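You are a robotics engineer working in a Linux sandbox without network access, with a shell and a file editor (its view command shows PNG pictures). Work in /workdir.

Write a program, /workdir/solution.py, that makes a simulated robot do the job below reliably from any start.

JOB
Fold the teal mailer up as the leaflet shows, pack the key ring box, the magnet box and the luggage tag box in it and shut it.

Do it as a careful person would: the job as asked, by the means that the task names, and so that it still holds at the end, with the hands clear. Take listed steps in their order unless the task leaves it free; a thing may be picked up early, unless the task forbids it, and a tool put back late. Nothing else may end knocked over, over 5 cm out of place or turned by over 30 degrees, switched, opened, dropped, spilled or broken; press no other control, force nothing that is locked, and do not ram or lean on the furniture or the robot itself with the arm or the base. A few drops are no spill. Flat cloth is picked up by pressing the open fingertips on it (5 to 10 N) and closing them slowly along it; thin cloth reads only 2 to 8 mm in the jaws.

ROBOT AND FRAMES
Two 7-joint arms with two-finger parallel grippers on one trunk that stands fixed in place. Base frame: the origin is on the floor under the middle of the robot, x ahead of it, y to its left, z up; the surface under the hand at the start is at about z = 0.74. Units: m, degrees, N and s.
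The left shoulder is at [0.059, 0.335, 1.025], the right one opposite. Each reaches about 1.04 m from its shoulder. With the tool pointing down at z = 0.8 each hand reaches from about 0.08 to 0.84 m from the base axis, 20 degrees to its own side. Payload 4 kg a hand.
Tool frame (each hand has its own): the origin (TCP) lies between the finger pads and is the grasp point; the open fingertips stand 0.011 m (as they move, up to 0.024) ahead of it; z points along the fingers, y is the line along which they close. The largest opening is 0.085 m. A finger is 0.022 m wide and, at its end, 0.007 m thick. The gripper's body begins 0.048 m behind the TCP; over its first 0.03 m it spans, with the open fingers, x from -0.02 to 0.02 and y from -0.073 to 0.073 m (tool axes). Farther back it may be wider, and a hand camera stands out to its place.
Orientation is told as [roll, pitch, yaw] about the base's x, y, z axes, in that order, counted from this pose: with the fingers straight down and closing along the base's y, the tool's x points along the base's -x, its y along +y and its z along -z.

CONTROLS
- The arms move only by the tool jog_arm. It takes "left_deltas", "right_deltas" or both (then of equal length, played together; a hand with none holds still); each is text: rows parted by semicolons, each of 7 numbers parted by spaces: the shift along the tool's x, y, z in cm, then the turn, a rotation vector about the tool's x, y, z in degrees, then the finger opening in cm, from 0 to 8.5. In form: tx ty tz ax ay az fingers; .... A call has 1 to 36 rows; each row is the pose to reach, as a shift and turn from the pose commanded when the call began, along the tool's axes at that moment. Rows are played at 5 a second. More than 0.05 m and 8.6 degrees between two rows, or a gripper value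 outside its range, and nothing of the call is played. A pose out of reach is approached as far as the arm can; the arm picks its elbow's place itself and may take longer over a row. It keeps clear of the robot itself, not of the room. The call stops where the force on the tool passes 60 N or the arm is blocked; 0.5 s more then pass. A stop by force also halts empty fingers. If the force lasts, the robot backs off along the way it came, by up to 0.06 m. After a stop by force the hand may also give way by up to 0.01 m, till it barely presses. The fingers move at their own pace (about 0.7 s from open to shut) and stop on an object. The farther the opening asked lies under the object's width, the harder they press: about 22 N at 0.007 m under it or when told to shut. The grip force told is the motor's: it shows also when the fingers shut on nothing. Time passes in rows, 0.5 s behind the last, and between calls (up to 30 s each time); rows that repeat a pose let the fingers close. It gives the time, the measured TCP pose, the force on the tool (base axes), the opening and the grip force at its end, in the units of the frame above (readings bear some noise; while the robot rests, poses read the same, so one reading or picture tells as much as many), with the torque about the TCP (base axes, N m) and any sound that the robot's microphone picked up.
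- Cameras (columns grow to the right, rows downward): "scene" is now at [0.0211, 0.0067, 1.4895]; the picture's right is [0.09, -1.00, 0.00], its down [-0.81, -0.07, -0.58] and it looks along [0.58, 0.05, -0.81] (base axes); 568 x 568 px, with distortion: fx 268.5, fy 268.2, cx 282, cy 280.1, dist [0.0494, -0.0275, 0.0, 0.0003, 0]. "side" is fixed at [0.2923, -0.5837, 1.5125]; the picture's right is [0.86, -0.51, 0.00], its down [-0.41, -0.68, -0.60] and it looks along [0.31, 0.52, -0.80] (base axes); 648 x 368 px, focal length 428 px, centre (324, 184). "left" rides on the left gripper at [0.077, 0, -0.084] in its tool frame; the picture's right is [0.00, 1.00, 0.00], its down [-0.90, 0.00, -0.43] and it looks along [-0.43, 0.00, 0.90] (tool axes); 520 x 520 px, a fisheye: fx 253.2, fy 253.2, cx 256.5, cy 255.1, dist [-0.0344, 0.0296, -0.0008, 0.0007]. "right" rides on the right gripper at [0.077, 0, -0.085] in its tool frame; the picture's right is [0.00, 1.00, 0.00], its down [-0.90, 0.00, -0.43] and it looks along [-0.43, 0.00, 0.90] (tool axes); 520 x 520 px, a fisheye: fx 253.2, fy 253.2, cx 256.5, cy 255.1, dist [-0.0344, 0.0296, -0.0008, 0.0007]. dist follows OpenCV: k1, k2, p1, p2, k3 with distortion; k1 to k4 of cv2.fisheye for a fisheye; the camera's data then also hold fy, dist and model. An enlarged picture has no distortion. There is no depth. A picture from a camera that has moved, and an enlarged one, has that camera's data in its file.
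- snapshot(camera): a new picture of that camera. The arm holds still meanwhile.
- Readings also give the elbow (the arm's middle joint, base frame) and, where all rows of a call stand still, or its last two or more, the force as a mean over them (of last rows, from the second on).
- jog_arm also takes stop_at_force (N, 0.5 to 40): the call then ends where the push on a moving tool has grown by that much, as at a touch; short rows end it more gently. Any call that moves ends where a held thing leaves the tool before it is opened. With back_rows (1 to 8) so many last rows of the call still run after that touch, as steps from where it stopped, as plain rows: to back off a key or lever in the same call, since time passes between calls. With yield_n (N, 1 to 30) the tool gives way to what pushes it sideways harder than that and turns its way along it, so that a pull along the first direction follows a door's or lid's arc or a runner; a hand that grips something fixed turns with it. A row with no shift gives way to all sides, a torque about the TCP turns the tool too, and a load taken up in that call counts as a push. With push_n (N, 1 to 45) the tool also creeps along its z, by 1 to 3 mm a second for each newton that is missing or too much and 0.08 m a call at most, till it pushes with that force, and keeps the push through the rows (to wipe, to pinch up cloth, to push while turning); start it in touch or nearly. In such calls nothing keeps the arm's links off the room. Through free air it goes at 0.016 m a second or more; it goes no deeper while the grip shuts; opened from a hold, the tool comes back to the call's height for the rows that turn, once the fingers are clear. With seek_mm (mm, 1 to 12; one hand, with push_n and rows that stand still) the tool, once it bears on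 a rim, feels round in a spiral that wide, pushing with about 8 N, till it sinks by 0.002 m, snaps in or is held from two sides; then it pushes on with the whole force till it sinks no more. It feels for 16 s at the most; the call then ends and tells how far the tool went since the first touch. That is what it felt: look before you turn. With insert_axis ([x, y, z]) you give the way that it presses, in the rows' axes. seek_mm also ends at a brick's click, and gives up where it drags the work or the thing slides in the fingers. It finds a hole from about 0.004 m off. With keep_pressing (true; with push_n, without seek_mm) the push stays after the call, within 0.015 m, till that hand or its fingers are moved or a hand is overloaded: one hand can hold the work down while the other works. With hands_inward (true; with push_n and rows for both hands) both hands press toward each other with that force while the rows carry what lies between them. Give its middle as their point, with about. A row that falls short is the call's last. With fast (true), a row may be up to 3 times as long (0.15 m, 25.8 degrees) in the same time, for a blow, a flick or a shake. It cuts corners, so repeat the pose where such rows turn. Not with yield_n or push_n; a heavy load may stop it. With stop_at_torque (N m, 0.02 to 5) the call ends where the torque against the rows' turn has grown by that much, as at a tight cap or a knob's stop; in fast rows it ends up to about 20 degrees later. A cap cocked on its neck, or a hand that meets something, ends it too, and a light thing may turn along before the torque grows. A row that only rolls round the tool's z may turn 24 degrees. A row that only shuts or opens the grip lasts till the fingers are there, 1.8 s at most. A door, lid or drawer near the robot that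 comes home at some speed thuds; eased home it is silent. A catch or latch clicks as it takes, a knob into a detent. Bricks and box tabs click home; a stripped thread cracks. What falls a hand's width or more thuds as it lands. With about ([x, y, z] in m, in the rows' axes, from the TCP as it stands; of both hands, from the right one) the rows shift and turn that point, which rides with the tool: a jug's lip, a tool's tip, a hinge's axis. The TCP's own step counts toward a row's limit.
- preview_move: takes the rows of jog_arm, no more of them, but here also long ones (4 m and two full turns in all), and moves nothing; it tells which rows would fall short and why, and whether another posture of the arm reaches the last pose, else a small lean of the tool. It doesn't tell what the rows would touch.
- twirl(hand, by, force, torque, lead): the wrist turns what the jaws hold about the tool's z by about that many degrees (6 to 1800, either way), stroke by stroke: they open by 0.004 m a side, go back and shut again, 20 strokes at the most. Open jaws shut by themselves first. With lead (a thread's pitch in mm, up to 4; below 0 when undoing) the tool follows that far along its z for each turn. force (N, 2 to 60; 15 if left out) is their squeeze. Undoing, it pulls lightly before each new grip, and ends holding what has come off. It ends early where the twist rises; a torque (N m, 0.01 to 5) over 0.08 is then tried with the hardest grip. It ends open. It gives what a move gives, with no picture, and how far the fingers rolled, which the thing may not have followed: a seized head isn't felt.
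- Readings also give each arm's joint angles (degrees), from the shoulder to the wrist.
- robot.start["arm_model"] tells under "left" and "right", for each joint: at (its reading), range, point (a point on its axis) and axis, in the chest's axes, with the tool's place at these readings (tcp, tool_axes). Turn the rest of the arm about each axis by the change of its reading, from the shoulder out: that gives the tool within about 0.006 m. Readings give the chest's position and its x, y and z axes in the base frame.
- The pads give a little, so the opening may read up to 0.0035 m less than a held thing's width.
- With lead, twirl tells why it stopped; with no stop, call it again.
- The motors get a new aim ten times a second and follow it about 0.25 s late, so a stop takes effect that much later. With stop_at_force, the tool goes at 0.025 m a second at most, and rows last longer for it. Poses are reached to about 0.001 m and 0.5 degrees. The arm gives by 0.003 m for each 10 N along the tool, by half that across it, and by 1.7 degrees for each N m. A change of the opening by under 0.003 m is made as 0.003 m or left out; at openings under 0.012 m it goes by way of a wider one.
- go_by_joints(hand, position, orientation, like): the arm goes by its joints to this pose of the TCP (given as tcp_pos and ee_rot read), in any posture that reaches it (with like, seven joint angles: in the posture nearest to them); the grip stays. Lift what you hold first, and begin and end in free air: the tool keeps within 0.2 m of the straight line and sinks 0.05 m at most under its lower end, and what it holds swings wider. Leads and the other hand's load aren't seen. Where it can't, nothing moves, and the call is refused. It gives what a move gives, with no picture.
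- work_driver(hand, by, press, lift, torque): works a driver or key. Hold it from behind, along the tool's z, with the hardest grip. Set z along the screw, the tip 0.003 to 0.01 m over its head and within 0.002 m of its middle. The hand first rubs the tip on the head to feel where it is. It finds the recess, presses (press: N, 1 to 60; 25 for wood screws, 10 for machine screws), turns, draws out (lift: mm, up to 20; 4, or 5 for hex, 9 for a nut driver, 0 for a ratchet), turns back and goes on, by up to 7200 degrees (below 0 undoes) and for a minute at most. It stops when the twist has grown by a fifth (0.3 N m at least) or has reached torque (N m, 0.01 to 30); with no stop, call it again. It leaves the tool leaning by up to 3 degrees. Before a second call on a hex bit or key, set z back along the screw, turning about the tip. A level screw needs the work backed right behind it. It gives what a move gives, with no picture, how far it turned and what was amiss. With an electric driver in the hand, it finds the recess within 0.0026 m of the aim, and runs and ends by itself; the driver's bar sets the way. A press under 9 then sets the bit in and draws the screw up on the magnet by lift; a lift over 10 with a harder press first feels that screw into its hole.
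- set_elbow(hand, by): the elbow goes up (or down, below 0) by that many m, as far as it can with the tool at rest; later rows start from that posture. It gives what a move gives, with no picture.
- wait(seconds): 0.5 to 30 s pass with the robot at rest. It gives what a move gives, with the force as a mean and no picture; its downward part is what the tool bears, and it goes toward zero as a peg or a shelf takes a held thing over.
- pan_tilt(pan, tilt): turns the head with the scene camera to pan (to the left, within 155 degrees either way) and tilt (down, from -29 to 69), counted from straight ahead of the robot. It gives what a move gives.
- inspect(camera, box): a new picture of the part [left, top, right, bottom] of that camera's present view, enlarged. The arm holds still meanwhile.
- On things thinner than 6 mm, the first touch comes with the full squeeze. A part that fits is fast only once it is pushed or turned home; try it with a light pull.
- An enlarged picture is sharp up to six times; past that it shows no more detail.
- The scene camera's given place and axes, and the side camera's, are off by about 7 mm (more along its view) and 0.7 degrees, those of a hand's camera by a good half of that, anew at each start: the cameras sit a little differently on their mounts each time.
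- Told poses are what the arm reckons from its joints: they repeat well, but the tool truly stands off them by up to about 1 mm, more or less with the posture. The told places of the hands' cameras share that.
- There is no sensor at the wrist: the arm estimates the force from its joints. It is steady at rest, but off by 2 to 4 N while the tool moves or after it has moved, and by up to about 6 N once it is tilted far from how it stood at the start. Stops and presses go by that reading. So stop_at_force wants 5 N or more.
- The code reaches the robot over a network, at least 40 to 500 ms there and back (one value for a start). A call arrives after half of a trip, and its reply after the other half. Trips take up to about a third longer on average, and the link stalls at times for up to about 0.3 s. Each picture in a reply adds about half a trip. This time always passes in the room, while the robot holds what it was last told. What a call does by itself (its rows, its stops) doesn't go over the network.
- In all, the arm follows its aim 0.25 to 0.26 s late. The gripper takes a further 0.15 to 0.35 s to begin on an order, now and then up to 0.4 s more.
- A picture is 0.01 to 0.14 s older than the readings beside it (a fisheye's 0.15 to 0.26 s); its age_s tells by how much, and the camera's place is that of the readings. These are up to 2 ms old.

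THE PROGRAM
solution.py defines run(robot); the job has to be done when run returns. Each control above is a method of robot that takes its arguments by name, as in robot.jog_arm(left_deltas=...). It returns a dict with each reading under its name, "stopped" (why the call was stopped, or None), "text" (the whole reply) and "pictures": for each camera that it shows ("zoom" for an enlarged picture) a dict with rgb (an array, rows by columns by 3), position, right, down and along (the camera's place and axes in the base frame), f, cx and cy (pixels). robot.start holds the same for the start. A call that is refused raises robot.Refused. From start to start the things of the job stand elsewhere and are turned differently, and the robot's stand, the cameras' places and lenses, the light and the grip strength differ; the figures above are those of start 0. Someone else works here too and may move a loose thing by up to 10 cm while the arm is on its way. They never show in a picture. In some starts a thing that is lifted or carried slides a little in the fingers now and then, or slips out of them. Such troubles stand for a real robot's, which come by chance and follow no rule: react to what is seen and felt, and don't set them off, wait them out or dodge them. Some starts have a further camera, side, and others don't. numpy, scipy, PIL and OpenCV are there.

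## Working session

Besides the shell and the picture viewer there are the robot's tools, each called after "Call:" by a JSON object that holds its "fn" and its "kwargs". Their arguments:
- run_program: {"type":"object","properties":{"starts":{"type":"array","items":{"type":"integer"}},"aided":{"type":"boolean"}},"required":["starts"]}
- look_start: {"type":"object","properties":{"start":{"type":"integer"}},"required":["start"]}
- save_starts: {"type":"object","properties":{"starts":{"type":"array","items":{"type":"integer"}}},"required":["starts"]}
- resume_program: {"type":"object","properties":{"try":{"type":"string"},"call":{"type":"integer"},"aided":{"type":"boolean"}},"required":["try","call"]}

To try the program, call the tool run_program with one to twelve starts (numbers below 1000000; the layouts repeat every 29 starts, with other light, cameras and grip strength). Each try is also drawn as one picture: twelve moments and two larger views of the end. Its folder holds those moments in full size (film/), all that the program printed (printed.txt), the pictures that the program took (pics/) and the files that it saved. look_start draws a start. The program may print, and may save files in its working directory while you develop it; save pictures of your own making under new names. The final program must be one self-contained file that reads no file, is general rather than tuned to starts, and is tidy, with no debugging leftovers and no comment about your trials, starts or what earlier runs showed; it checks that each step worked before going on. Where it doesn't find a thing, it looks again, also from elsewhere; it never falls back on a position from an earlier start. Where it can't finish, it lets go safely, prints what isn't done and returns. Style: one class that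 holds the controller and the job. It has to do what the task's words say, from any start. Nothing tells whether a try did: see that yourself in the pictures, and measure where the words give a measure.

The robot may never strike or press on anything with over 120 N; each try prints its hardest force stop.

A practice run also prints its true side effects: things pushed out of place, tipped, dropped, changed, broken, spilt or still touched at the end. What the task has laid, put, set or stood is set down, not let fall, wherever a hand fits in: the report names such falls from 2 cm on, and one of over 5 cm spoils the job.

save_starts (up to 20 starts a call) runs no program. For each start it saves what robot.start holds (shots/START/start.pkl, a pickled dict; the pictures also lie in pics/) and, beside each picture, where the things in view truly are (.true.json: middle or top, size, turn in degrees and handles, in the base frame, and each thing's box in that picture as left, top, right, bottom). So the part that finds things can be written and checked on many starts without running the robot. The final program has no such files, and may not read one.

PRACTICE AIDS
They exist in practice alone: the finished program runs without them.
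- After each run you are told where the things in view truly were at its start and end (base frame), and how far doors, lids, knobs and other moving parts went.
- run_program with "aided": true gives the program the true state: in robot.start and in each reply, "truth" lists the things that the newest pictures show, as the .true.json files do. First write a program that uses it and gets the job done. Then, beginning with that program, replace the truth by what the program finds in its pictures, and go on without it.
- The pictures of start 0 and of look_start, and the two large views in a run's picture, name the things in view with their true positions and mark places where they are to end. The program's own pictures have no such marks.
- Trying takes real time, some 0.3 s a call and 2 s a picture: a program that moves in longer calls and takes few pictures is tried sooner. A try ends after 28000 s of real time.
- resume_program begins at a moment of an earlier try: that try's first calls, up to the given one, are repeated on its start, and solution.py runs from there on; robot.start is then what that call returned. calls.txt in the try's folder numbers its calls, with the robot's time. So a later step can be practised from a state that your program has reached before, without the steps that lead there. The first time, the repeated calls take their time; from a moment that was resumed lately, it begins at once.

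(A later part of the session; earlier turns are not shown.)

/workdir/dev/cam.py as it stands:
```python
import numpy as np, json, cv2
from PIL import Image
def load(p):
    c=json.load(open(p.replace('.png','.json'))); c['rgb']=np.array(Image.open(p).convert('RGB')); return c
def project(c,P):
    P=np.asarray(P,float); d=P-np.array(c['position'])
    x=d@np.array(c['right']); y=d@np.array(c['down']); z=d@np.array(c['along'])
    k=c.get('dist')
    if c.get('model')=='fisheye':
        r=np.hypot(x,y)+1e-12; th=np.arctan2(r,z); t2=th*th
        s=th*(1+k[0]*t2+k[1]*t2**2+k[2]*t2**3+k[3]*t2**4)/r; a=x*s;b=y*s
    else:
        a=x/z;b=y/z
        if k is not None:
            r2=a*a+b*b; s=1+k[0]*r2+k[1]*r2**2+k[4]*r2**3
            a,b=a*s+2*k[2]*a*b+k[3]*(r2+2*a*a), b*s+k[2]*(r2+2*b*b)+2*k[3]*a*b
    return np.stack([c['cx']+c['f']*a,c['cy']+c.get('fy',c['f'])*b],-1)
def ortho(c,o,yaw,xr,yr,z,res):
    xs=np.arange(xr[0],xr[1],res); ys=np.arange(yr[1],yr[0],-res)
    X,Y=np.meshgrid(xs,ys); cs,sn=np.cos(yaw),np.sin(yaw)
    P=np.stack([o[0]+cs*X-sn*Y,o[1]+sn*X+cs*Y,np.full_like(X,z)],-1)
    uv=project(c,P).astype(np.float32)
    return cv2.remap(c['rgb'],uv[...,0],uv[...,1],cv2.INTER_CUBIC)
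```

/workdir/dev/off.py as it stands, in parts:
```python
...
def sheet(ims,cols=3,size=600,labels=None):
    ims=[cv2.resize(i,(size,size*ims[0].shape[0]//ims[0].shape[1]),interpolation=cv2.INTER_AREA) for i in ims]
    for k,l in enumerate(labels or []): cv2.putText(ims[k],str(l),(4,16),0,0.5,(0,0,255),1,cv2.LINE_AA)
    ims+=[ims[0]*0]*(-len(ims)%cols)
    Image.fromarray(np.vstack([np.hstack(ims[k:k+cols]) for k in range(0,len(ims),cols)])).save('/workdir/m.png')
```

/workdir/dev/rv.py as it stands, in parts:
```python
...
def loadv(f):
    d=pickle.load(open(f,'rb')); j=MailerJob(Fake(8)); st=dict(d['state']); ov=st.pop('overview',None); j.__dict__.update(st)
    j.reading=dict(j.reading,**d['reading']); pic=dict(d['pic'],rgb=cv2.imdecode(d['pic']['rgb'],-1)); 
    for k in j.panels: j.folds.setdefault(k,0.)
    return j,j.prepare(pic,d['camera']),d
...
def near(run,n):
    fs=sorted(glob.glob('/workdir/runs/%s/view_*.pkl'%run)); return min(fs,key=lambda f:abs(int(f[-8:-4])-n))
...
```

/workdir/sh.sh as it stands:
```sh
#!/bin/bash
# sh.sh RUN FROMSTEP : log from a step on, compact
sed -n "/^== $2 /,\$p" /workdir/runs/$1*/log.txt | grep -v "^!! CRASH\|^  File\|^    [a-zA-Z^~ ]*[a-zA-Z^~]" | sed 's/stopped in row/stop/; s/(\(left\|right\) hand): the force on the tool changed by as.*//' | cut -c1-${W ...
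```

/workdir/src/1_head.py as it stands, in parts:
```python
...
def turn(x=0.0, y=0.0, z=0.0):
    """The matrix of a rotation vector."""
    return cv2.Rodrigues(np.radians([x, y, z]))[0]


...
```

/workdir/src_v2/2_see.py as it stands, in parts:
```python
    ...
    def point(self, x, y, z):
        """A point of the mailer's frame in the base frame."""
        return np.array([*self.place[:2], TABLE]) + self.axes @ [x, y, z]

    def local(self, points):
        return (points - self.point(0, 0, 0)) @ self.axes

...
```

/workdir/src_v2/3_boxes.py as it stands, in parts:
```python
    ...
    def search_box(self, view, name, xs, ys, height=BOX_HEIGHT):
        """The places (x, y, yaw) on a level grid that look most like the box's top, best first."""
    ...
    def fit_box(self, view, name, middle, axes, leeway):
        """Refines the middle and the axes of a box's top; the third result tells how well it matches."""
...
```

```bash
cd /workdir; grep -h "corners\|in hand\|inside\|BOX" runs/052_start*/log.txt | cut -c1-170; cat dev/rv.py
```

```text
 note in hand key ring box [0.3 3.1 0.1] 0.7787352204322815 0.8192827704367319
 note corners -26.378667946691515 24.421207620234753 -40.886313102010895 39.611156976199474
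 inside {'krb': [0, -1, 11, 0, 0], 'mb': [365, -138, 8, -90, 0], 'ltb': [-363, -169, 8, -90, 0]}
 note in hand magnet box [ 1.1 -0.3  0.5] 0.9033573865890503 0.7924500878480064
 note corners -27.154864781811128 28.301531039661086 -39.37254762527797 40.94053526416
 inside {'krb': [0, -1, 11, 0, 0], 'mb': [0, 3, 27, 1, 0], 'ltb': [-363, -169, 8, -90, 0]}
 note in hand luggage tag box [ 1.4  0.2 -5.4] 0.8849778771400452 6.208814373039148
 note corners -26.466632416063895 25.81999396478817 -39.18165439576216 44.99547872789061
 inside {'krb': [0, -1, 11, 0, 0], 'mb': [0, 3, 27, 1, 0], 'ltb': [0, 1, 43, 0, 0]}
 note in hand key ring box [ 0.1  1.  -2.5] 0.8459762334823608 2.0146238185227676
!! BOX 390 krb left [461. -47. -90.] z 0.751 tilt 0 err None m 0.44
 note corners -24.81004293903633 25.63243523169571 -39.25958240900631 41.01621818017486
 inside {'krb': [-2, -1, 11, 0, 0], 'mb': [366, 46, 8, -90, 0], 'ltb': [-433, -43, 8, 30, 0]}
 note in hand magnet box [-0.1  2.5 -1. ] 0.9292044639587402 1.0673950685675475
 note corners -27.399317081564487 28.47721125206731 -39.698295163808275 40.90176648664353
 inside {'krb': [-2, -1, 11, 0, 0], 'mb': [-1, 0, 27, 0, 0], 'ltb': [-433, -43, 8, 30, 0]}
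 note in hand luggage tag box [-0.5  3.3 -1.8] 0.9291014075279236 1.4951996993221754
!! BOX 446 ltb right [451. 145. -90.] z 0.748 tilt 0 err [ 41.6 100.2  20.7] m 0.76
 note corners 27.271601595752394 105.77865157187072 -16.948715893935272 80.06315057850533
 note in hand luggage tag box [-0.4  3.  -3.5] 0.9275781512260437 1.606712005566516
 note corners -25.739064981816107 26.628278881218975 -44.32598837699071 39.900918206577224
 inside {'krb': [-2, -1, 11, 0, 0], 'mb': [-1, 0, 27, 0, 0], 'ltb': [0, -1, 43, 0, 0]}
 note in hand key ring box [-0.8  1.8 -1.6] 0.79926598072052 0.8136427164862756
 note corners -26.930861520009323 23.706279183385604 -42.28447318810307 38.11218589041993
 inside {'krb': [-1, -4, 11, -1, 0], 'mb': [363, -25, 8, -90, 0], 'ltb': [-504, -94, 8, 85, 0]}
 note in hand magnet box [ 1.4  0.9 -1.1] 0.9235591292381287 1.2026199068124996
 note corners -28.1978962572969 27.406935304540767 -40.50802244488432 39.90658721877638
 inside {'krb': [-1, -3, 11, -1, 0], 'mb': [-1, 2, 27, 0, 0], 'ltb': [-504, -94, 8, 85, 0]}
 note in hand luggage tag box [-0.8  2.9 -2.1] 0.9177021384239197 1.213877978824785
 note corners -26.710593051671047 25.34948467543197 -46.012183986933714 38.024993730134774
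 note corners -24.993900232061016 27.283349325032223 -49.629737359574754 34.541610536037275
!! BOX 503 ltb scene [453. -51. -90.] z 0.783 tilt 0 err [21.8 -1.9 -0.2] m 0.94
 note corners -18.45999373369446 36.2271749629584 -50.061377960242936 35.57505178691873
!! BOX 522 ltb scene [468. -53. -92.] z 0.783 tilt 0 err [21.9 -2.2 -0.2] m 0.94
!! BOX 525 ltb right [473. -23. -76.] z 0.783 tilt 0 err [30.7  2.8 -2.9] m 0.87
 note in hand key ring box [-0.8  0.6 -2.3] 0.7851753234863281 1.628453095743036
 note corners -24.63666416239782 25.455510269466437 -39.34648071288163 40.71109592540818
 inside {'krb': [1, 2, 11, 0, 0], 'mb': [362, -131, 8, -89, 0], 'ltb': [-442, 60, 8, 77, 0]}
 note in hand magnet box [-0.3 -0.4 -0.2] 0.9109118580818176 1.7434026522023702
 note corners -27.914280158456474 27.303078581598193 -36.69013532044254 43.45914280737795
 inside {'krb': [1, 2, 11, 0, 0], 'mb': [-1, 3, 27, 1, 0], 'ltb': [-442, 60, 8, 77, 0]}
 note in hand luggage tag box [-1.4  1.2 -7.9] 0.908700168132782 1.435579467041926
 note corners -27.91395056950948 24.899181809101812 -43.65584471566627 40.845080821028176
 inside {'krb': [1, 2, 11, 0, 0], 'mb': [0, 3, 27, 1, 0], 'ltb': [-1, 1, 43, 0, 0]}
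 note in hand key ring box [ 5.3  2.5 -0. ] 0.7968019247055054 2.116871617104679
 note corners -20.380455466680583 30.179752837685623 -40.29778224097252 40.05114741067592
 inside {'krb': [-1, -2, 11, 0, 0], 'mb': [368, 103, 8, 89, 0], 'ltb': [-401, 67, 8, -32, 0]}
 note in hand magnet box [-2.1  2.8  0.1] 0.9308471083641052 0.8306109473163733
 note corners -30.43371628416585 26.05833961665912 -39.667196838367325 41.35115788059644
 inside {'krb': [-1, -3, 11, 0, 0], 'mb': [-2, 0, 27, 0, 0], 'ltb': [-401, 66, 8, -32, 0]}
 note in hand luggage tag box [ 4.2  3.  -0.6] 0.9150634407997131 1.527226892935364
 note corners -21.84634590837461 31.203303211585677 -43.91290588907477 40.732800228189205
 inside {'krb': [-1, -3, 11, 0, 0], 'mb': [-1, 1, 27, 0, 0], 'ltb': [-1, -3, 43, 0, 0]}
 note in hand key ring box [-1.4  0.7 -0.6] 0.8146089911460876 0.9156971301260798
 note corners -26.284380259072428 24.108589037431766 -41.16663377682908 39.07838207572164
 inside {'krb': [-1, -3, 11, 0, 0], 'mb': [367, 15, 8, 89, 0], 'ltb': [-357, 131, 8, 89, 0]}
 note in hand magnet box [ 2.   1.4 -0.5] 0.9190581440925598 0.616883560632928
 note corners -26.11104131768214 29.00544007810726 -40.447901363459536 39.63213483283035
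 inside {'krb': [-1, -2, 11, 0, 0], 'mb': [-2, -1, 27, 0, 0], 'ltb': [-357, 131, 8, 89, 0]}
 note in hand luggage tag box [-1.1 -4.  -1.5] 0.9181770086288452 7.801556619003068
 note corners -27.704328112938537 24.457939518100037 -39.13495099642421 44.96540360988869
 inside {'krb': [-1, -2, 11, 0, 0], 'mb': [-2, -1, 27, 0, 0], 'ltb': [-2, 1, 43, 0, 0]}
 note in hand key ring box [ 0.9  6.  -3.7] 0.8022922277450562 2.353354908401902
 note corners -23.938773183963495 26.177893377662496 -40.12013085150744 39.95273386307876
 inside {'krb': [1, -1, 11, 0, 0], 'mb': [363, 121, 8, -88, 0], 'ltb': [-367, -14, 8, -89, 0]}
 note in hand magnet box [-0.9 -0.7 -2.9] 0.8908291459083557 3.1335955989638236
 note corners -30.30866420023954 24.896040961636935 -38.34847327519023 41.79212316787429
 inside {'krb': [1, 0, 11, 0, 0], 'mb': [0, 6, 27, 1, 0], 'ltb': [-367, -14, 8, -89, 0]}
 note in hand luggage tag box [ 0.7  1.1 -4.1] 0.914107620716095 6.29558744330899
 note corners -25.858691184416752 26.44467898220573 -39.31789260829451 44.869569329067645
 inside {'krb': [1, 0, 11, 0, 0], 'mb': [0, 6, 27, 1, 0], 'ltb': [1, 2, 43, 1, 0]}
 note in hand key ring box [-1.4  0.6  0.4] 0.7957020998001099 0.7530974561724746
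 note corners -25.652363378590035 24.535884804284205 -39.18993041459224 40.927589534079296
 inside {'krb': [1, 1, 11, 0, 0], 'mb': [361, -99, 8, -90, 0], 'ltb': [-393, -53, 8, -90, 0]}
 note in hand magnet box [ 1.1 -1.4  0.5] 0.9252837896347046 0.3769898521860002
 note corners -25.965884889677785 30.407501191167082 -35.21694585300454 45.72096544094917
 inside {'krb': [1, 1, 11, 0, 0], 'mb': [2, 2, 27, 0, 0], 'ltb': [-393, -53, 8, -90, 0]}
 note in hand luggage tag box [-1.  -3.5 -1.3] 0.91813725233078 7.510871570855009
 note corners -25.557397576722433 26.74056261273937 -38.24744808215385 45.93667680509384
 inside {'krb': [1, 1, 11, 0, 0], 'mb': [2, 2, 27, 0, 0], 'ltb': [1, 3, 43, 1, 0]}
 note in hand key ring box [-1.   2.2 -0.7] 0.7477376461029053 1.1187807691995726
 note corners -24.431482184503466 25.657429202097823 -41.708322102002654 38.34721738585476
 inside {'krb': [1, -2, 11, 0, 0], 'mb': [367, 20, 8, -90, 0], 'ltb': [-454, 142, 8, 37, 0]}
 note in hand magnet box [ 0.6  0.6 -1.4] 0.9037644863128662 1.058574460476644
 note corners -25.01961379467076 30.069267791505133 -38.33811810771918 41.72296192547373
 inside {'krb': [0, -2, 11, 0, 0], 'mb': [1, 1, 27, 1, 0], 'ltb': [-454, 142, 8, 37, 0]}
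 note in hand luggage tag box [-0.4 -2.3 -3.6] 0.893234133720398 8.388835619647113
 note corners -27.198213324181282 25.134322669121882 -39.43613561321843 44.76931302799465
 inside {'krb': [1, -2, 11, 0, 0], 'mb': [1, 1, 27, 0, 0], 'ltb': [-1, 2, 43, 0, 0]}
 note in hand key ring box [-3.4  2.8 -2.3] 0.839148223400116 1.8140405826463832
!! BOX 425 krb left [492. -51. -88.] z 0.751 tilt 0 err None m 0.45
!! BOX 432 krb right [492. -51. -88.] z 0.751 tilt 0 err None m 0.44
!! BOX 436 krb scene [492. -51. -88.] z 0.751 tilt 0 err None m 0.55
!! BOX 439 krb left [492. -51. -88.] z 0.751 tilt 0 err None m 0.56
!! BOX 443 krb right [492. -51. -88.] z 0.751 tilt 0 err None m 0.48
!! BOX 447 krb left [492. -51. -88.] z 0.751 tilt 0 err None m 0.46
!! BOX 451 krb right [492. -51. -88.] z 0.751 tilt 0 err None m 0.52
!! BOX 456 krb right [492. -51. -88.] z 0.751 tilt 0 err None m 0.44
!! BOX 460 krb scene [492. -51. -88.] z 0.751 tilt 0 err None m 0.54
!! BOX 463 krb left [492. -51. -88.] z 0.751 tilt 0 err None m 0.57
!! BOX 467 krb right [492. -51. -88.] z 0.751 tilt 0 err None m 0.53
!! BOX 471 krb left [492. -51. -88.] z 0.751 tilt 0 err None m 0.50
!! BOX 475 krb right [492. -51. -88.] z 0.751 tilt 0 err None m 0.51
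!! BOX 480 krb right [492. -51. -88.] z 0.751 tilt 0 err None m 0.44
!! BOX 484 krb scene [492. -51. -88.] z 0.751 tilt 0 err None m 0.55
!! BOX 487 krb left [492. -51. -88.] z 0.751 tilt 0 err None m 0.57
!! BOX 491 krb right [492. -51. -88.] z 0.751 tilt 0 err None m 0.48
!! BOX 495 krb left [492. -51. -88.] z 0.751 tilt 0 err None m 0.48
!! BOX 499 krb right [492. -51. -88.] z 0.751 tilt 0 err None m 0.51
"""replay saved views"""
from off import *
def loadv(f):
    d=pickle.load(open(f,'rb')); j=MailerJob(Fake(8)); st=dict(d['state']); ov=st.pop('overview',None); j.__dict__.update(st)
    j.reading=dict(j.reading,**d['reading']); pic=dict(d['pic'],rgb=cv2.imdecode(d['pic']['rgb'],-1)); 
    for k in j.panels: j.folds.setdefault(k,0.)
    return j,j.prepare(pic,d['camera']),d
def tplace(T):
    m=T['teal mailer']; yaw=m['yaw']; c=np.array(m['centre'][:2])*1000
    if 'left outer wall' in T and 'right outer wall' in T:
        e=np.array(T['right outer wall']['pivot'])-T['left outer wall']['pivot']; yaw=yaw+wrap(np.degrees(np.arctan2(e[1],e[0]))-yaw)/2
    return np.r_[c,SQUARE+wrap(yaw-SQUARE)]
def tfolds(T): return {k:t['now'] for k,t in T.items() if 'now' in t}
def near(run,n):
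    fs=sorted(glob.glob('/workdir/runs/%s/view_*.pkl'%run)); return min(fs,key=lambda f:abs(int(f[-8:-4])-n))
if __name__=='__main__':
    ims=[];L=[]
    for a in sys.argv[2:]:
        f=near(sys.argv[1],int(a)); j,v,d=loadv(f)
        j.place=tplace(d['T']); ims.append(draw(j,v)); L.append('%s q%.2f'%(f[-8:-4],j.agreement(v)))
    sheet(ims,min(3,len(ims)),560,L)
```

```bash
cd /workdir; ./sh.sh 052_start13 8 | sed '/^== 9/,$d' | cut -c1-190 | head -40; ./sh.sh 052_start9 8 | sed '/^== 9/,$d' | cut -c1-190 | head -40
```

```text
== 8 crease the back wall (call 171)
 look 172 x1 [337.  -51.  -88.8] err [ 0.8 -0.  -0.1] q 1.00 {} tilt 0 | 
   173 jog left tip [-143.4   60.3  151.6] F [-3.  -0.6 -1.1] w 0.0 q [  4  23 -18 111 -20  47  22]  
   174 jog left tip [-20.8  81.9  69.3] F [-3.4 -1.5 -0.1] w 0.0 q [ 13  38 -21 113 -39  21   6]  
 look 175 x1 [337.  -51.  -88.8] err [ 0.8 -0.1 -0.1] q 1.00 {} tilt 0 | 
   176 jog left tip [-20.2  82.1  11.2] F [-3.6 -1.7  0. ] w 0.0 q [ 10  47 -27 114 -41  10  12]  
   177 jog left tip [-20.7  82.2   4.8] F [-4.2 -1.8  2.6] w 0.0 q [  9  48 -28 114 -41   9  12] stop 7 
   178 jog left tip [-20.7  82.1   3.2] F [-8.4  4.5 30.8] w 0.0 q [  8  49 -30 114 -40   8  14]  
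 look 179 x1 [337.  -51.  -88.8] err [ 0.8 -0.1 -0.1] q 1.00 {} tilt 0 | 
   180 jog right tip [199.1 -61.1 140.2] F [ 0.5 -0.3  2.3] w 40.0 q [-16   5 -38 134   5  42 -23]  
   181 jog right tip [  -1.  -133.6    6.4] F [-0.2  1.2  1.3] w 40.0 q [ 53  33 -12 131  23  17 -88]  
   182 jog right tip [  -1.  -133.8   -0.3] F [0.9 0.1 2.2] w 40.0 q [ 54  34 -11 132  23  16 -88] stop 5 
   183 jog right tip [  -0.3 -128.7   -0.2] F [ 0.2 -0.6  2.6] w 40.0 q [ 53  34 -11 131  23  17 -88]  
   184 jog right tip [  -0.1 -126.8   -0.2] F [-5.6  0.4  1.6] w 40.0 q [ 52  35 -12 130  23  17 -86]  
   185 jog right tip [  -1.4 -126.4    5.9] F [-6.5  0.1  1.5] w 40.0 q [ 48  32  -8 143  26  -7 -83]  
   186 jog right tip [   0.6 -125.6    6.1] F [-8.9  0.   1.9] w 40.0 q [ 41  33 -13 142  32  -4 -79]  
   187 jog right tip [  0.3 -15.7 142. ] F [-1.2  1.2  1.2] w 40.0 q [ 46  16 -14 121  27  39 -79]  
   188 jog right tip [  0.2 -16.  141.6] F [-0.2  0.4 -0.4] w 40.0 q [ 46  16 -14 121  27  39 -79] stop 3 (left hand): the force on the tool passed its limit a 
!! TROUBLE 188 crease the back wall | stop 3 (left hand): the force on the tool passed its limit at 60 N (the readings are from after the stop); the commanded pose is now the measured one
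   189 jog right tip [  0.6 -34.7 209.4] F [0.3 3.  1.7] w 40.0 q [ 45   8 -17 115  20  51 -73]  
   190 jog right tip [  0.5 -34.5 237.6] F [0.7 1.7 0.8] w 40.0 q [ 44   6 -17 112  18  56 -70]  
   191 go_ right tip [289.1   7.1 317.3] F [0.9 0.6 0.8] w 40.0 q [-14  -2 -12 102   0  80  93]  
   192 jog left tip [-55.5  86.6  64.5] F [-2.8 -4.  -0.5] w 0.0 q [  4  39 -26 116 -39  19  11]  
   193 jog left tip [-56.1  85.9 239.4] F [-3.1 -2.  -1.1] w 0.0 q [  9  18 -18 104 -30  48  -9]  
   194 go_ left tip [-390.4   20.5  315.3] F [-0.6 -1.5 -1.2] w 0.0 q [-15  -2 -12 102   0  80  93]  
!! VISION 195 x1 [344.  -52.  -88.1] err [-3.9  0.  -0.4] q 0.99 {} tilt 25 | bw=25
== 8 crease the back wall (call 132)
 look 133 x1 [433.  -48.  -90.1] err [ 1.4 -2.1  0.4] q 1.00 {} tilt 0 | 
   134 jog left tip [-141.8   25.7  152.2] F [ 1.9 -0.2  1.1] w 0.0 q [  3  30 -19  99 -15  52  21]  
   135 jog left tip [-20.3  84.9  72.5] F [3.1 1.1 0.6] w 0.0 q [ 12  44 -17  95 -30  33   1]  
 look 136 x1 [433.  -48.  -90.1] err [ 1.4 -2.2  0.4] q 1.00 {} tilt 0 | 
   137 jog left tip [-19.3  85.5  14.6] F [4.2 0.2 1.9] w 0.0 q [ 11  51 -19  96 -31  26   5]  
   138 jog left tip [-19.7  84.9   4.3] F [2.7 0.2 3.5] w 0.0 q [ 10  52 -20  96 -31  25   6] stop 9 
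   139 jog left tip [-19.9  85.2   2.9] F [-3.6  6.8 28.9] w 0.0 q [ 10  53 -21  96 -31  24   7]  
 look 140 x1 [433.  -48.  -90.1] err [ 1.4 -2.3  0.3] q 1.00 {} tilt 0 | 
   141 jog right tip [200.1 -60.7 139.1] F [-2.9 -0.7  1.3] w 40.0 q [ -4  16 -21 120   8  46 -23]  
   142 jog right tip [  -0.9 -134.9    5.6] F [-4.1 -0.2  0. ] w 40.0 q [ 39  37 -14 121  21  25 -73]  
   143 jog right tip [  -1.  -135.2   -0.1] F [-3.6 -1.   0.6] w 40.0 q [ 40  38 -14 121  21  24 -74] stop 5 
   144 jog right tip [  -0.8 -128.5    0. ] F [-3.3 -1.4  1. ] w 40.0 q [ 38  38 -14 120  21  24 -72]  
   145 jog right tip [  -0.4 -127.4   -0.1] F [-6.7  0.7 -0.4] w 40.0 q [ 38  38 -14 120  21  24 -72]  
   146 jog right tip [  -1.4 -125.6    6.4] F [-2.9 -0.4 -0.8] w 40.0 q [ 25  36 -20 130  22   6 -66]  
   147 jog right tip [   1.2 -126.1    6. ] F [-8.1 -0.3 -0.8] w 40.0 q [ 18  38 -26 128  25  10 -59]  
   148 jog right tip [ -1.5 -16.6 142.6] F [-2.8 -0.6 -0.1] w 40.0 q [ 36  23 -14 110  26  40 -67]  
   149 jog right tip [  -0.9 -147.2   60.5] F [-2.  -1.4  0. ] w 40.0 q [ 35  29 -22 120  20  33 -70]  
   150 jog right tip [  -0.5 -149.2  237.8] F [-1.8 -1.5 -0.1] w 40.0 q [ 27  12 -29 104   6  65 -57]  
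   151 go_ right tip [289.4 -85.4 316.8] F [-2.8 -0.8  1.3] w 40.0 q [-13  -2 -10 103   0  80  93]  
   152 jog left tip [-18.7  84.6  34.7] F [3.2 1.3 1. ] w 0.0 q [ 11  49 -18  96 -30  28   3]  
   153 jog left tip [-20.   19.8 100.2] F [2.5 0.  0.8] w 0.0 q [ 12  36 -20 106 -32  28   0]  
!! VISION 154 x1 [434.  -48.  -90.1] err [ 1.2 -1.6  0.1] q 0.99 {'bw': (-11, 7)} tilt 7 | bw=7 fw=8
!! TROUBLE 154 crease the back wall | the back wall stands at only -11 degrees
   155 jog left tip [-55.   18.1 161.4] F [3.1 1.  1.4] w 0.0 q [  8  28 -19 105 -30  39  -2]  
   156 jog left tip [-54.4  17.3 240. ] F [ 1.6 -0.1  1.1] w 0.0 q [  9  21 -17  98 -27  51  -9]  
   157 go_ left tip [-389.2  -85.2  315.7] F [ 0.7 -0.4 -0.3] w 0.0 q [-17  -2 -14 103   0  80  93]  
 look 158 x1 [434.  -48.  -90.1] err [ 1.  -1.5  0.2] q 0.99 {} tilt 7 | bw=7 fw=8
   159 jog left tip [-142.6   23.2  150.9] F [2.6 1.6 0.6] w 0.0 q [  5  30 -16  99 -17  53  22]  
   160 jog left tip [-19.1  81.   69.6] F [1.6 1.6 1.8] w 0.0 q [ 14  44 -15  95 -32  34   2]  
 look 161 x1 [434. -48. -90.] err [ 1.  -1.5  0. ] q 0.99 {'bw': (-11, 7)} tilt 7 | bw=7 fw=8
   162 jog left tip [-19.5  81.4  12.7] F [2.4 1.1 0.7] w 0.0 q [ 12  51 -18  96 -34  27   8]  
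   163 jog left tip [-19.6  81.1   4.4] F [2.  1.1 3.1] w 0.0 q [ 12  52 -18  96 -34  26   8] stop 8 
   164 jog left tip [-19.4  81.    2.9] F [-4.8  8.  29.7] w 0.0 q [ 10  52 -19  96 -34  25   9]  
 look 165 x1 [434.  -48.  -90.1] err [ 1.1 -1.6  0.1] q 0.99 {'bw': (-11, 7)} tilt 7 | bw=7 fw=8
   166 jog right tip [199.6 -60.5 139.7] F [-1.  -0.1  0.2] w 40.0 q [  5  15 -11 120   4  46 -19]  
   167 jog right tip [  -1.  -134.7    6.1] F [-1.6 -0.7  0.1] w 40.0 q [ 43  36  -8 121  12  24 -65]  
   168 jog right tip [  -0.3 -134.7   -0.1] F [-2.  -1.5  0.3] w 40.0 q [ 44  37  -8 121  12  23 -65] stop 5 
   169 jog right tip [  -1.1 -127.8   -0.2] F [-3.2 -0.7 -0.3] w 40.0 q [ 43  37  -8 120  12  23 -64]  
   170 jog right tip [  -1.5 -125.3    0.1] F [-5.2 -0.7  0.3] w 40.0 q [ 42  38  -8 120  12  24 -64]  
```

```bash
cd /workdir/dev; cat off.py | head -60; cat > k1.py <<'E'
from rv import *
ims=[];L=[]
for run,n in (('052_start9',425),('052_start9',432),('052_start12',390),('052_start12',397),('052_start9',436),('052_start12',446)):
    f=near(run,n); j,v,d=loadv(f); im=cv2.imdecode(d['pic']['rgb'],-1)
    ims.append(im); L.append(run[4:]+' '+f[-8:-4]+' '+d['camera'])
sheet(ims,3,520,L)
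E
python3 k1.py
```

```text
import sys,os,pickle,json,time,types
sys.path.insert(0,'/workdir/dev')
import numpy as np, cv2
from PIL import Image
np.set_printoptions(suppress=True,linewidth=200,precision=1)
import glob
src=''.join(open(f).read() for f in sorted(glob.glob('/workdir/src/[0-9]_*.py')))
exec(compile(src,'all','exec'))
from cam import load
class Fake:
    def __init__(s,i=8): s.start=pickle.load(open(f'/workdir/shots/{i}/start.pkl','rb'))
if not hasattr(MailerJob,'measured'): MailerJob.measured=lambda s,h:(1000*np.array(s.reading[h+'_tcp_pos']),Rotation.from_euler('xyz',s.reading[h+'_ee_rot'],degrees=True).as_matrix()@FINGERS_DOWN,1000*s.reading[h+'_opening'])
def truth(i):
    t=json.load(open(f'/workdir/shots/{i}/pics/000_scene.true.json')); return {x['name']:x for x in t['things']}
def draw(j,v,S=1):
    im=np.clip(v['rgb']*200,0,255).astype(np.uint8); im=cv2.resize(im,None,fx=S,fy=S,interpolation=cv2.INTER_CUBIC)
    ch,px,n=j.contour(v); sup=j.find_edges(v['teal'],px,n,2)[1]>0.03
    for p,s in zip(px,sup): cv2.circle(im,tuple(int(a) for a in np.clip(((p+0.5)*S-0.5)*16,-1e5,1e5)),16,(255,255,0) if s>0.5 else (255,0,0),-1,cv2.LINE_AA,4)
    return im
def sheet(ims,cols=3,size=600,labels=None):
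    ims=[cv2.resize(i,(size,size*ims[0].shape[0]//ims[0].shape[1]),interpolation=cv2.INTER_AREA) for i in ims]
    for k,l in enumerate(labels or []): cv2.putText(ims[k],str(l),(4,16),0,0.5,(0,0,255),1,cv2.LINE_AA)
    ims+=[ims[0]*0]*(-len(ims)%cols)
    Image.fromarray(np.vstack([np.hstack(ims[k:k+cols]) for k in range(0,len(ims),cols)])).save('/workdir/m.png')
```

View /workdir/m.png

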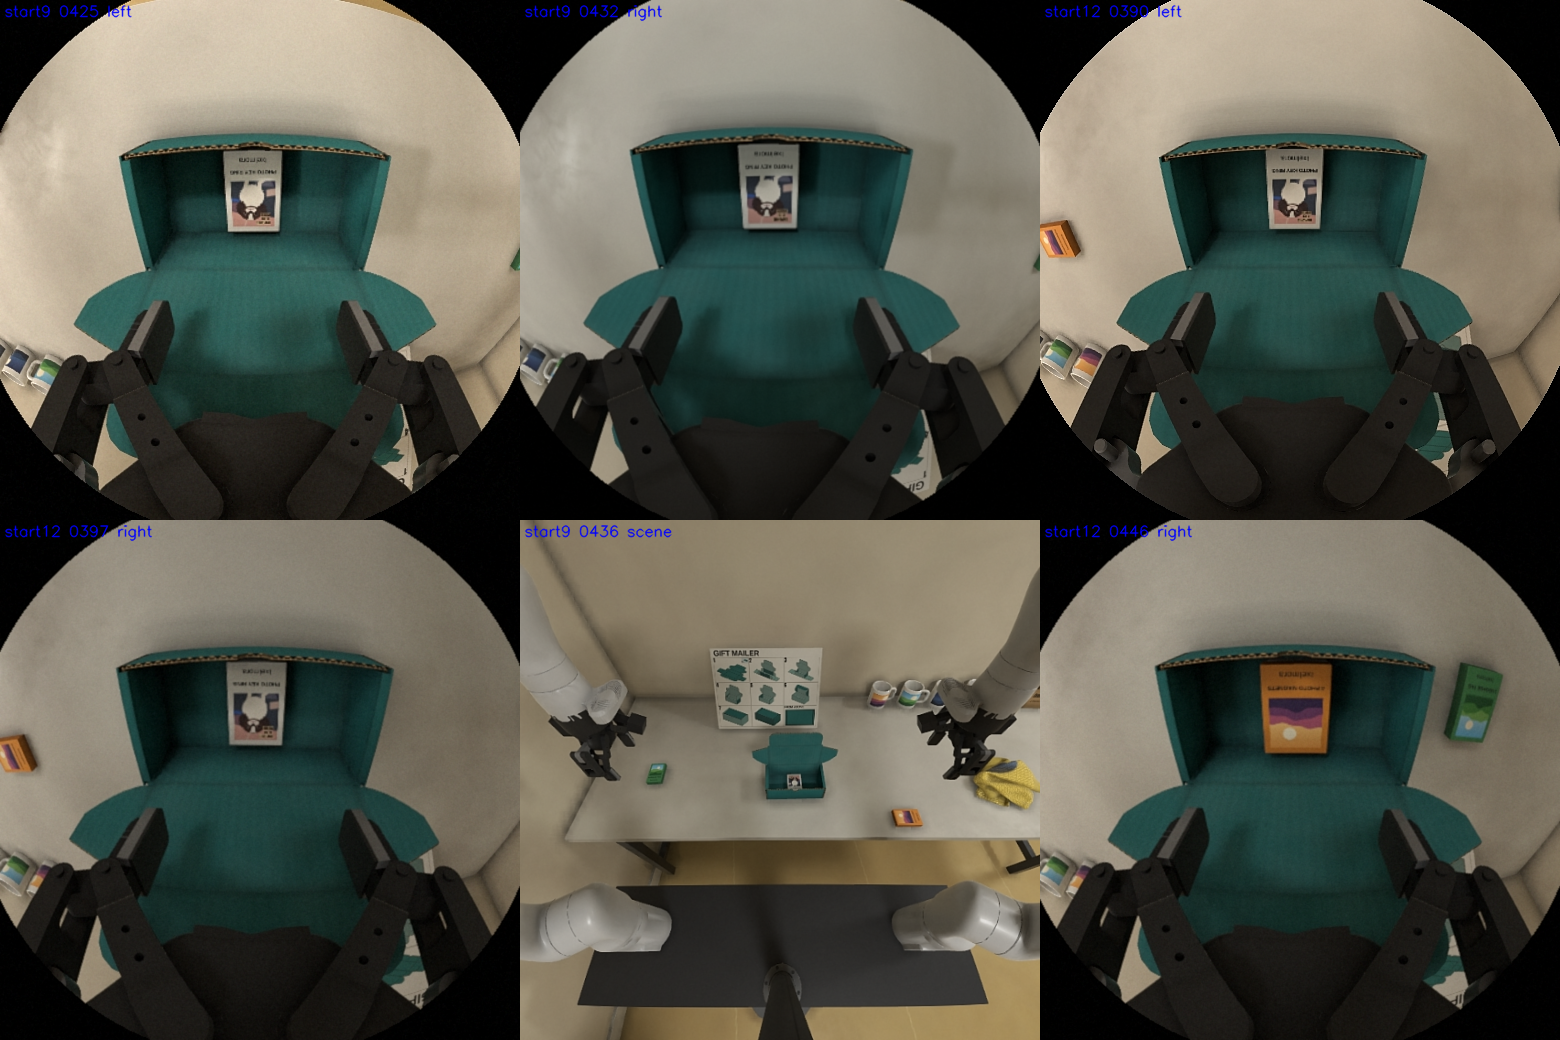

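```bash
cd /workdir; grep -H "slipped\|not in the jaws\|held thing" runs/*/log.txt runs/*/printed.txt 2>/dev/null | cut -c1-220 | head -30; echo; grep -l "pack the luggage" runs/*/log.txt | tr '\n' ' '; echo; ./sh.sh 052_start12 24 | sed -n 1,30p | cut -c1-170
```

```text
runs/042_start2/log.txt:   79 jog left tip [ 0.7 52.1 69. ] F [-0.9  1.3  0.9] w 85.1 q [ 22  59 -39  66  35  68 119] stopped in row 3 (left hand): the held thing left the tool; the comman 
runs/043_start2/log.txt:   72 jog left tip [ 1.2 33.3 69.7] F [-0.7 -0.3 -0.1] w 59.3 q [ 28  55 -23  64  20  65  40] stopped in row 3 (left hand): the held thing left the tool; the comman 
runs/043_start2/log.txt:   83 jog left tip [ 1.2 32.5 71.4] F [0.3 0.5 1. ] w 59.3 q [ 28  55 -24  64  21  65  39] stopped in row 3 (left hand): the held thing left the tool; the comman 
runs/043_start2/log.txt:   138 jog right tip [ 1.7 33.7 72.5] F [-3.7 -0.5 -0.3] w 59.3 q [ 18  48 -23  79  20  57  45] stopped in row 3 (right hand): the held thing left the tool; the comma 
runs/043_start2/log.txt:   211 jog right tip [ 1.3 35.9 73.4] F [-1.3 -0.7  0.7] w 59.3 q [ 23  41 -17  92  15  50  44] stopped in row 3 (right hand): the held thing left the tool; the comma 
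runs/043_start2/log.txt:   222 jog left tip [ 0.  36.7 71.4] F [-1.1 -0.2  0. ] w 59.3 q [ 29  49 -25  78  22  58  32] stopped in row 3 (left hand): the held thing left the tool; the comman 
runs/043_start2/log.txt:   233 jog right tip [ 1.4 36.3 76.3] F [-2.5  0.1  1.4] w 59.3 q [ 22  40 -18  92  15  50  44] stopped in row 3 (right hand): the held thing left the tool; the comma 
runs/043_start2/log.txt:   329 jog left tip [-174.    -0.5   79.8] F [0.6 0.1 1.4] w 69.2 q [ 19  33   4 107 -27  38 -87] stopped in row 3 (left hand): the held thing left the tool; the comman 
runs/043_start2/log.txt:   342 jog left tip [-172.7   -3.5   75.7] F [ 0.4 -0.1  1.2] w 69.2 q [ 19  34   3 106 -26  38 -87] stopped in row 3 (left hand): the held thing left the tool; the comman 
runs/045_start2/log.txt:   593 jog right tip [ 27.3 -29.7  85.8] F [-0.1 -1.9  1.7] w 45.2 q [ 17  35 -25 104  28  42  36] stopped in row 3 (right hand): the held thing left the tool; the comma 
runs/045_start2/log.txt:   599 jog left tip [-103.4    1.4  122.9] F [1.4 0.3 0.2] w 59.3 q [-13  39 -38 107 -21  29  89] stopped in row 3 (left hand): the held thing left the tool; the comman 
runs/046_start0/log.txt:!! TROUBLE 43 set the magnet box aside | the magnet box is not in the jaws
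runs/046_start0/log.txt:   88 jog left tip [ 9.8 38.8 59.8] F [ 0.7 -1.1 -0.8] w 59.0 q [ 29  51 -25  75  22  58  33] stopped in row 3 (left hand): the held thing left the tool; the comman 
runs/046_start0/log.txt:   122 jog left tip [ 0.2 17.1 72.1] F [ 1.9 -0.8  0. ] w 59.0 q [ 30  48 -26  80  22  57  30] stopped in row 3 (left hand): the held thing left the tool; the comman 
runs/046_start0/log.txt:   191 jog left tip [-173.9  -37.3   51.2] F [ 1.9 -0.7  0.1] w 69.1 q [ 22  34   6 114 -34  33 -78] stopped in row 3 (left hand): the held thing left the tool; the comman 
runs/046_start1/log.txt:   72 jog left tip [49.6 85.5  2.7] F [-0.9  0.5  1.6] w 59.5 q [ 27  53 -23  84  24  48  32] stopped in row 11 (left hand): the held thing left the tool; the comma 
runs/046_start1/log.txt:   77 jog left tip [ 3.  49.7 84.7] F [-0.1  0.6  0.4] w 59.5 q [ 29  50 -25  71  21  63  34] stopped in row 3 (left hand): the held thing left the tool; the comman 
runs/046_start1/log.txt:   111 jog right tip [ 2.  20.3 72.5] F [ 0.4 -0.2  0.6] w 59.5 q [ 19  41 -25  95  22  49  37] stopped in row 3 (right hand): the held thing left the tool; the comma 
runs/046_start1/log.txt:   191 jog left tip [-166.4 -103.6   53.2] F [-0.4  1.4 -0.7] w 69.1 q [ 23  33   7 115 -35  32 -77] stopped in row 3 (left hand): the held thing left the tool; the comman 
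runs/046_start10/log.txt:   72 jog right tip [-3.5 52.3  2.9] F [0.3 0.8 2.6] w 59.2 q [ 27  42 -24 113  30  31  18] stopped in row 5 (right hand): the held thing left the tool; the comma 
runs/046_start10/log.txt:   110 jog right tip [ 1.5 24.7 72.9] F [-0.7  1.5  1.8] w 58.9 q [ 27  33 -22 110  18  41  31] stopped in row 3 (right hand): the held thing left the tool; the comma 
runs/046_start10/log.txt:   179 jog left tip [-172.3  -15.6   57.1] F [-1.6 -0.5  0.5] w 68.0 q [ 19  27  -5 130 -35  21 -80] stopped in row 3 (left hand): the held thing left the tool; the comman 
runs/046_start6/log.txt:   75 jog left tip [ 33.8 -23.9 -15.3] F [-1.  -0.9  5.7] w 67.6 q [ 42  52 -17  90  20  41  22] stopped in row 5 (left hand): the held thing left the tool; the comman 
runs/046_start6/log.txt:   80 jog left tip [19.  -4.  51.9] F [-1.3 -1.  -0.5] w 61.6 q [ 41  46 -19  87  18  51  24] stopped in row 3 (left hand): the held thing left the tool; the comman 
runs/046_start6/log.txt:   114 jog left tip [-0.9 23.3 73.1] F [-0.8 -0.6 -0.2] w 59.2 q [ 34  41 -28  96  24  49  18] stopped in row 3 (left hand): the held thing left the tool; the comman 
runs/046_start6/log.txt:   183 jog left tip [-172.3   -6.1   76.9] F [-0.1 -0.1 -0.3] w 68.8 q [ 24  23   2 129 -35  26 -80] stopped in row 3 (left hand): the held thing left the tool; the comman 
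runs/046_start6/log.txt:   436 jog right tip [ 27.1 -30.9  87.4] F [3.7 2.2 1.4] w 45.2 q [ 23  32 -18 105  19  42  39] stopped in row 4 (right hand): the held thing left the tool; the comma 
runs/046_start6/log.txt:   442 jog left tip [-105.     3.5  132.2] F [-0.9 -0.8  1.1] w 59.6 q [-14  37 -38 110 -23  30  92] stopped in row 3 (left hand): the held thing left the tool; the comman 
runs/047_start1/log.txt:   179 jog right tip [-35.6 -63.2  54.6] F [-3.2 -2.1 -1.1] w 0.0 q [ 27  39 -31 107  37  42  96] stopped in row 3 (left hand): the held thing left the tool; the comman 
runs/051_start0/log.txt:   77 jog left tip [12.2 37.4 66.8] F [0.8 0.5 1.3] w 58.7 q [ 30  50 -24  75  22  59  33] stopped in row 2 (left hand): the held thing left the tool; the comman 

runs/043_start2/log.txt runs/045_start2/log.txt runs/046_start6/log.txt runs/051_start0/log.txt runs/051_start1/log.txt runs/051_start10/log.txt runs/051_start3/log.txt runs/051_start4/log.txt runs/051_start7/log.txt runs/052_start11/log.txt runs/052_start12/log.txt runs/052_start13/log.txt runs/052_start14/log.txt runs/052_start15/log.txt runs/052_start4/log.txt runs/052_start5/log.txt runs/052_start7/log.txt runs/052_start8/log.txt 
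== 24 pack the luggage tag box (call 423)
 look 424 x1 [462. -49. -90.] err [-0.8  0.8 -0.2] q 0.98 {} tilt 0 | bw=90 fw=89 lbe=89 lfe=89 liw=86 low=90 lwt=94 rbe=89 rfe=89 riw=85 row=90 rwt=94
 box 425 ltb scene [419. 384. -60.] z 0.748 tilt 0 err [-0.1 -1.5 -0.1] m 0.94
   426 jog left tip [-430.1  -43.6  134.5] F [-0.1 -0.5 -0.4] w 85.3 q [-26  20 -25 119  18  40 109]  
   427 jog left tip [-429.5  -43.6   69.4] F [ 0.8 -0.4  1. ] w 85.3 q [-21  26 -21 129  39  22 117]  
 box 429 ltb left [419. 384. -60.] z 0.748 tilt 0 err [-1.6 -0.4 -0.7] m 0.96
   430 jog left tip [-431.6  -45.4   30.1] F [ 0.2 -0.9 -0.1] w 74.5 q [-14  31 -11 131  48  13 110]  
   431 jog left tip [-430.7  -45.4    5.1] F [1.1 0.1 0.8] w 74.5 q [ -7  35  -2 132  52   6 105]  
   432 jog left tip [-431.2  -44.5    5. ] F [-0.6  0.3  0. ] w 58.3 q [ -8  34  -4 132  51   8 105]  
   433 jog left tip [-431.2  -44.5    4.3] F [-0.7  0.3  0.2] w 51.3 q [ -8  34  -4 132  51   8 105]  
   434 jog left tip [-406.8  -42.4   34.4] F [-0.1  0.3 -2. ] w 51.3 q [ -1  30  -6 127  34  23  82]  
   435 jog left tip [-209.4  -19.6   34.5] F [ 0.2  0.1 -1.3] w 51.3 q [  9  35 -25 120  48  26 108]  
 look 436 x1 [462. -49. -90.] err [-0.8  0.8 -0.2] q 0.98 {} tilt 0 | bw=90 fw=89 lbe=89 lfe=89 liw=86 low=90 lwt=94 rbe=89 rfe=89 riw=85 row=90 rwt=94
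 note in hand luggage tag box [-0.5  3.3 -1.8] 0.9291014075279236 1.4951996993221754
   439 jog left tip [-161.4   -1.    83.4] F [ 0.6  0.1 -0.3] w 46.4 q [  9  34 -33 110  40  39 113] stop 4 (left hand): the held thing left the tool; the comman 
!! TROUBLE 439 pack the luggage tag box | the luggage tag box slipped out of the jaws
   440 jog left tip [-161.1  -13.5  153.1] F [ 1.  -1.5  0.4] w 46.4 q [  4  27 -40 107  32  48 120]  
   441 jog left tip [-161.3  -13.1  238.7] F [-1.3 -0.6  1. ] w 46.4 q [  0  20 -45  98  24  62 128]  
   442 go_ left tip [-388.5 -113.2  318.1] F [ 0.4 -2.   0.5] w 46.4 q [-26  -2 -22 102  -1  80  94]  
 look 443 x1 [462. -49. -90.] err [-0.7  0.8 -0.2] q 0.98 {} tilt 0 | bw=90 fw=89 lbe=89 lfe=89 liw=86 low=90 lwt=94 rbe=89 rfe=89 riw=85 row=90 rwt=94
   444 jog right tip [  1.2  11.3 149. ] F [-1.2 -1.3  0.8] w 84.7 q [ 13  35 -39  97  36  53 112]  
!! BOX 446 ltb right [451. 145. -90.] z 0.748 tilt 0 err [ 41.6 100.2  20.7] m 0.76
   447 jog right tip [190.4 -39.5 169.1] F [ 0.4 -1.  -0.1] w 84.7 q [-14  22 -37 110  16  53 109]  
   448 jog right tip [189.8 -39.1 249.2] F [ 0.5 -0.4  0.5] w 84.7 q [-17  16 -40 101  11  67 114]  
   449 go_ right tip [ 292.5 -110.4  328.3] F [ 1.1 -1.3  0.6] w 84.7 q [-30  -2 -26 102  -1  80  94]  
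 note corners 27.271601595752394 105.77865157187072 -16.948715893935272 80.06315057850533
 box 450 ltb scene [451. 145. -90.] z 0.748 tilt 0 err [-0.4  0.3  0.2] m 0.94
   451 jog left tip [-192.5  -11.   189.8] F [ 2.  -0.4  0.8] w 85.3 q [  4  26 -32  98  17  60  56]  
   452 jog left tip [-192.4  -11.3  102.7] F [ 1.  -0.2  1.4] w 85.3 q [  2  34 -39 111  40  44  93]  
   453 jog left tip [-193.   -10.6   70.9] F [ 0.4 -0.3  1.3] w 85.3 q [  1  37 -40 116  52  37 104]  
```

```bash
cd /workdir/dev; cat > k2.py <<'E'
from rv import *
for run,n in (('052_start9',425),('052_start9',432),('052_start12',390),('052_start12',397)):
    f=near(run,n); j,v,d=loadv(f); name='key ring box'
    c=j.search_box(v,name,j.place[0]+np.arange(-75.,75,1.5),j.place[1]+np.arange(-140.,140,1.5),19)
    print(run,n,j.place,[x.round() for x in c])
    for e in (0,180):
        m,a,q=j.fit_box(v,name,j.point(0,2,19),turn(z=j.place[2]+e),(4,4,0,0,0,5)); print('   ',e,j.local(m),'%.2f'%q)
E
python3 k2.py
```

```text
052_start9 425 [493.4 -50.3 -88.7] [array([492., -48., 270.]), array([460.,  -3., 270.]), array([463., -94., 270.]), array([ 526., -150.,    0.])]
    0 [-1.9 -1.8 19. ] 0.68
    180 [-1.8  0.5 19. ] 0.39
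052_start9 432 [493.6 -50.4 -88.6] [array([494., -52., 270.]), array([461.,  -7., 270.]), array([464., -99., 270.]), array([ 531., -157.,    0.])]
    0 [ 2.7 -0.7 19. ] 0.69
    180 [ 2.7  2.  19. ] 0.40
052_start12 390 [461.1 -48.  -90.2] [array([461., -49., 270.]), array([418.,  -2., 270.]), array([ 440., -154.,    0.]), array([ 497., -154.,    0.])]
    0 [-0.1 -0.4 19. ] 0.74
    180 [ 0.1  2.8 19. ] 0.37
052_start12 397 [461.1 -48.2 -90.2] [array([463., -49., 270.]), array([431.,  -2., 270.]), array([ 440., -155.,    0.]), array([ 503., -155.,    0.])]
    0 [ 0.4  0.9 19. ] 0.76
    180 [ 0.6  4.9 19. ] 0.35
```

```bash
cd /workdir; grep -n "" runs/046_start0/log.txt | sed -n '/set the magnet/,/set the lugg/p' | cut -c1-170 | head -30; ls runs | tr '\n' ' ' | cut -c1-2500; grep -l -i "slip\|slid\|moved by\|someone" runs/*/*.txt | head -20
```

```text
25:== 5 set the magnet box aside (call 34)
26: box 35 mb scene [ 364. -301.  -93.] z 0.748 tilt 0 err [-0.3  0.5 -0.8] m 0.94
27: box 36 mb scene [ 364. -301.  -93.] z 0.748 tilt 0 err [-0.3  0.5 -0.8] m 0.94
28:   37 jog right tip [234.5 256.7  70.1] F [0.2 1.2 0.3] w 85.3 q [-22  28 -37 129  32  32 137]  
29: box 39 mb right [ 364. -301.  -93.] z 0.748 tilt 0 err [ 0.1 -0.1 -1.4] m 0.97
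30:   40 jog right tip [234.3 257.5  30.4] F [1.5 0.5 1.3] w 77.0 q [-16  33 -28 132  40  24 130]  
31:   41 jog right tip [234.7 257.3   3.5] F [0.1 1.  2.4] w 77.0 q [-11  36 -22 133  45  18 125]  
32:   42 jog right tip [234.5 257.8   3.8] F [-0.5 -0.2  0.7] w 61.2 q [-12  36 -23 132  44  20 126]  
33:   43 jog right tip [234.6 257.9   2.3] F [-0.1 -0.3  0.9] w 49.3 q [-12  36 -24 132  44  20 126]  
34:!! TROUBLE 43 set the magnet box aside | the magnet box is not in the jaws
35:   44 jog right tip [234.3 257.1  72.9] F [1.3 0.  0.5] w 49.3 q [-24  27 -39 129  30  34 138]  
36:   45 jog right tip [234.5 257.2 239.2] F [-0.8  1.4  0.3] w 49.3 q [-44   7 -54 111   6  65 163]  
37:   46 go_ right tip [262.2 289.5 318.4] F [ 1.5  0.1 -1. ] w 49.3 q [-24  -2 -21 102  -1  80  93]  
38: box 47 mb scene [ 445. -281.  -95.] z 0.748 tilt 0 err [ 0.1  0.5 -1.1] m 0.94
39: box 48 mb scene [ 445. -281.  -95.] z 0.748 tilt 0 err [ 0.1  0.6 -1. ] m 0.94
40:   49 jog right tip [151.4 269.6  70.7] F [0.6 1.2 0. ] w 85.3 q [-20  36 -39 114  34  41 134]  
41: box 51 mb right [ 445. -281.  -95.] z 0.748 tilt 0 err [ 0.5 -0.1 -1.4] m 0.97
42:   52 jog right tip [151.4 270.1  30.7] F [-0.2  0.   0.9] w 77.0 q [-17  40 -34 116  39  35 130]  
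43:   53 jog right tip [151.4 270.    3.3] F [0.2 0.9 1.2] w 77.0 q [-14  43 -31 117  42  31 127]  
44:   54 jog right tip [151.4 270.    4. ] F [ 0.1  0.9 -0.1] w 61.2 q [-15  43 -32 117  42  32 127]  
45:   55 jog right tip [151.4 270.    3.8] F [0.8 0.6 0.4] w 54.4 q [-15  43 -32 117  41  32 128]  
46:   56 jog right tip [203.2 393.   27.9] F [0.6 0.3 0.1] w 54.4 q [-24  36 -15 116  17  30  86]  
47:   57 jog right tip [204.4 392.6  18.2] F [ 0.1  0.2 -0.1] w 54.4 q [-23  37 -14 116  18  29  86]  
48:   58 jog right tip [204.1 393.    2.6] F [-0.1  1.6  0.7] w 54.4 q [-22  39 -13 117  19  26  85]  
49:   59 jog right tip [204.  393.    8.1] F [-0.1  1.6  1.4] w 74.9 q [-22  39 -13 117  19  26  85]  
50:   60 jog right tip [205.  393.3 245.4] F [-0.3  2.  -0.2] w 74.9 q [-31  16 -24  99   6  67  96]  
51:   61 go_ right tip [262.2 289.6 325.3] F [ 0.   1.2 -0.8] w 74.9 q [-30  -2 -26 102  -1  80  94]  
52:== 6 set the luggage tag box aside (call 61)
002_start4 003_start4 004_start8 005_start8 006_start8 007_start8 008_start8 009_start8 010_start8 011_start8 012_start8 013_start8 014_start8 015_start8 016_start8 017_start8 018_start8 019_start8 020_start8 021_start8 022_start8 023_start8 024_start8 025_start8 026_start8 027_start8 028_start8 029_start8 030_start8 031_start8 032_start8 033_start8 034_start8 035_start8 036_start8 037_start8 038_start8 039_start8 040_start8 041_start8 042_start2 043_start2 044_start2 045_start2 046_start0 046_start1 046_start10 046_start6 047_start1 048_start1 049_start1 050_start1 051_start0 051_start1 051_start10 051_start3 051_start4 051_start5 051_start7 051_start9 052_start11 052_start12 052_start13 052_start14 052_start15 052_start4 052_start5 052_start7 052_start8 052_start9 
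runs/019_start8/printed.txt
runs/020_start8/printed.txt
runs/021_start8/printed.txt
runs/024_start8/printed.txt
runs/026_start8/printed.txt
runs/032_start8/printed.txt
runs/042_start2/log.txt
runs/042_start2/printed.txt
runs/043_start2/log.txt
runs/043_start2/printed.txt
runs/046_start0/log.txt
runs/046_start1/log.txt
runs/046_start10/log.txt
runs/046_start6/log.txt
runs/051_start0/log.txt
runs/051_start1/log.txt
runs/051_start10/log.txt
runs/051_start3/log.txt
runs/051_start4/log.txt
runs/051_start5/log.txt
```

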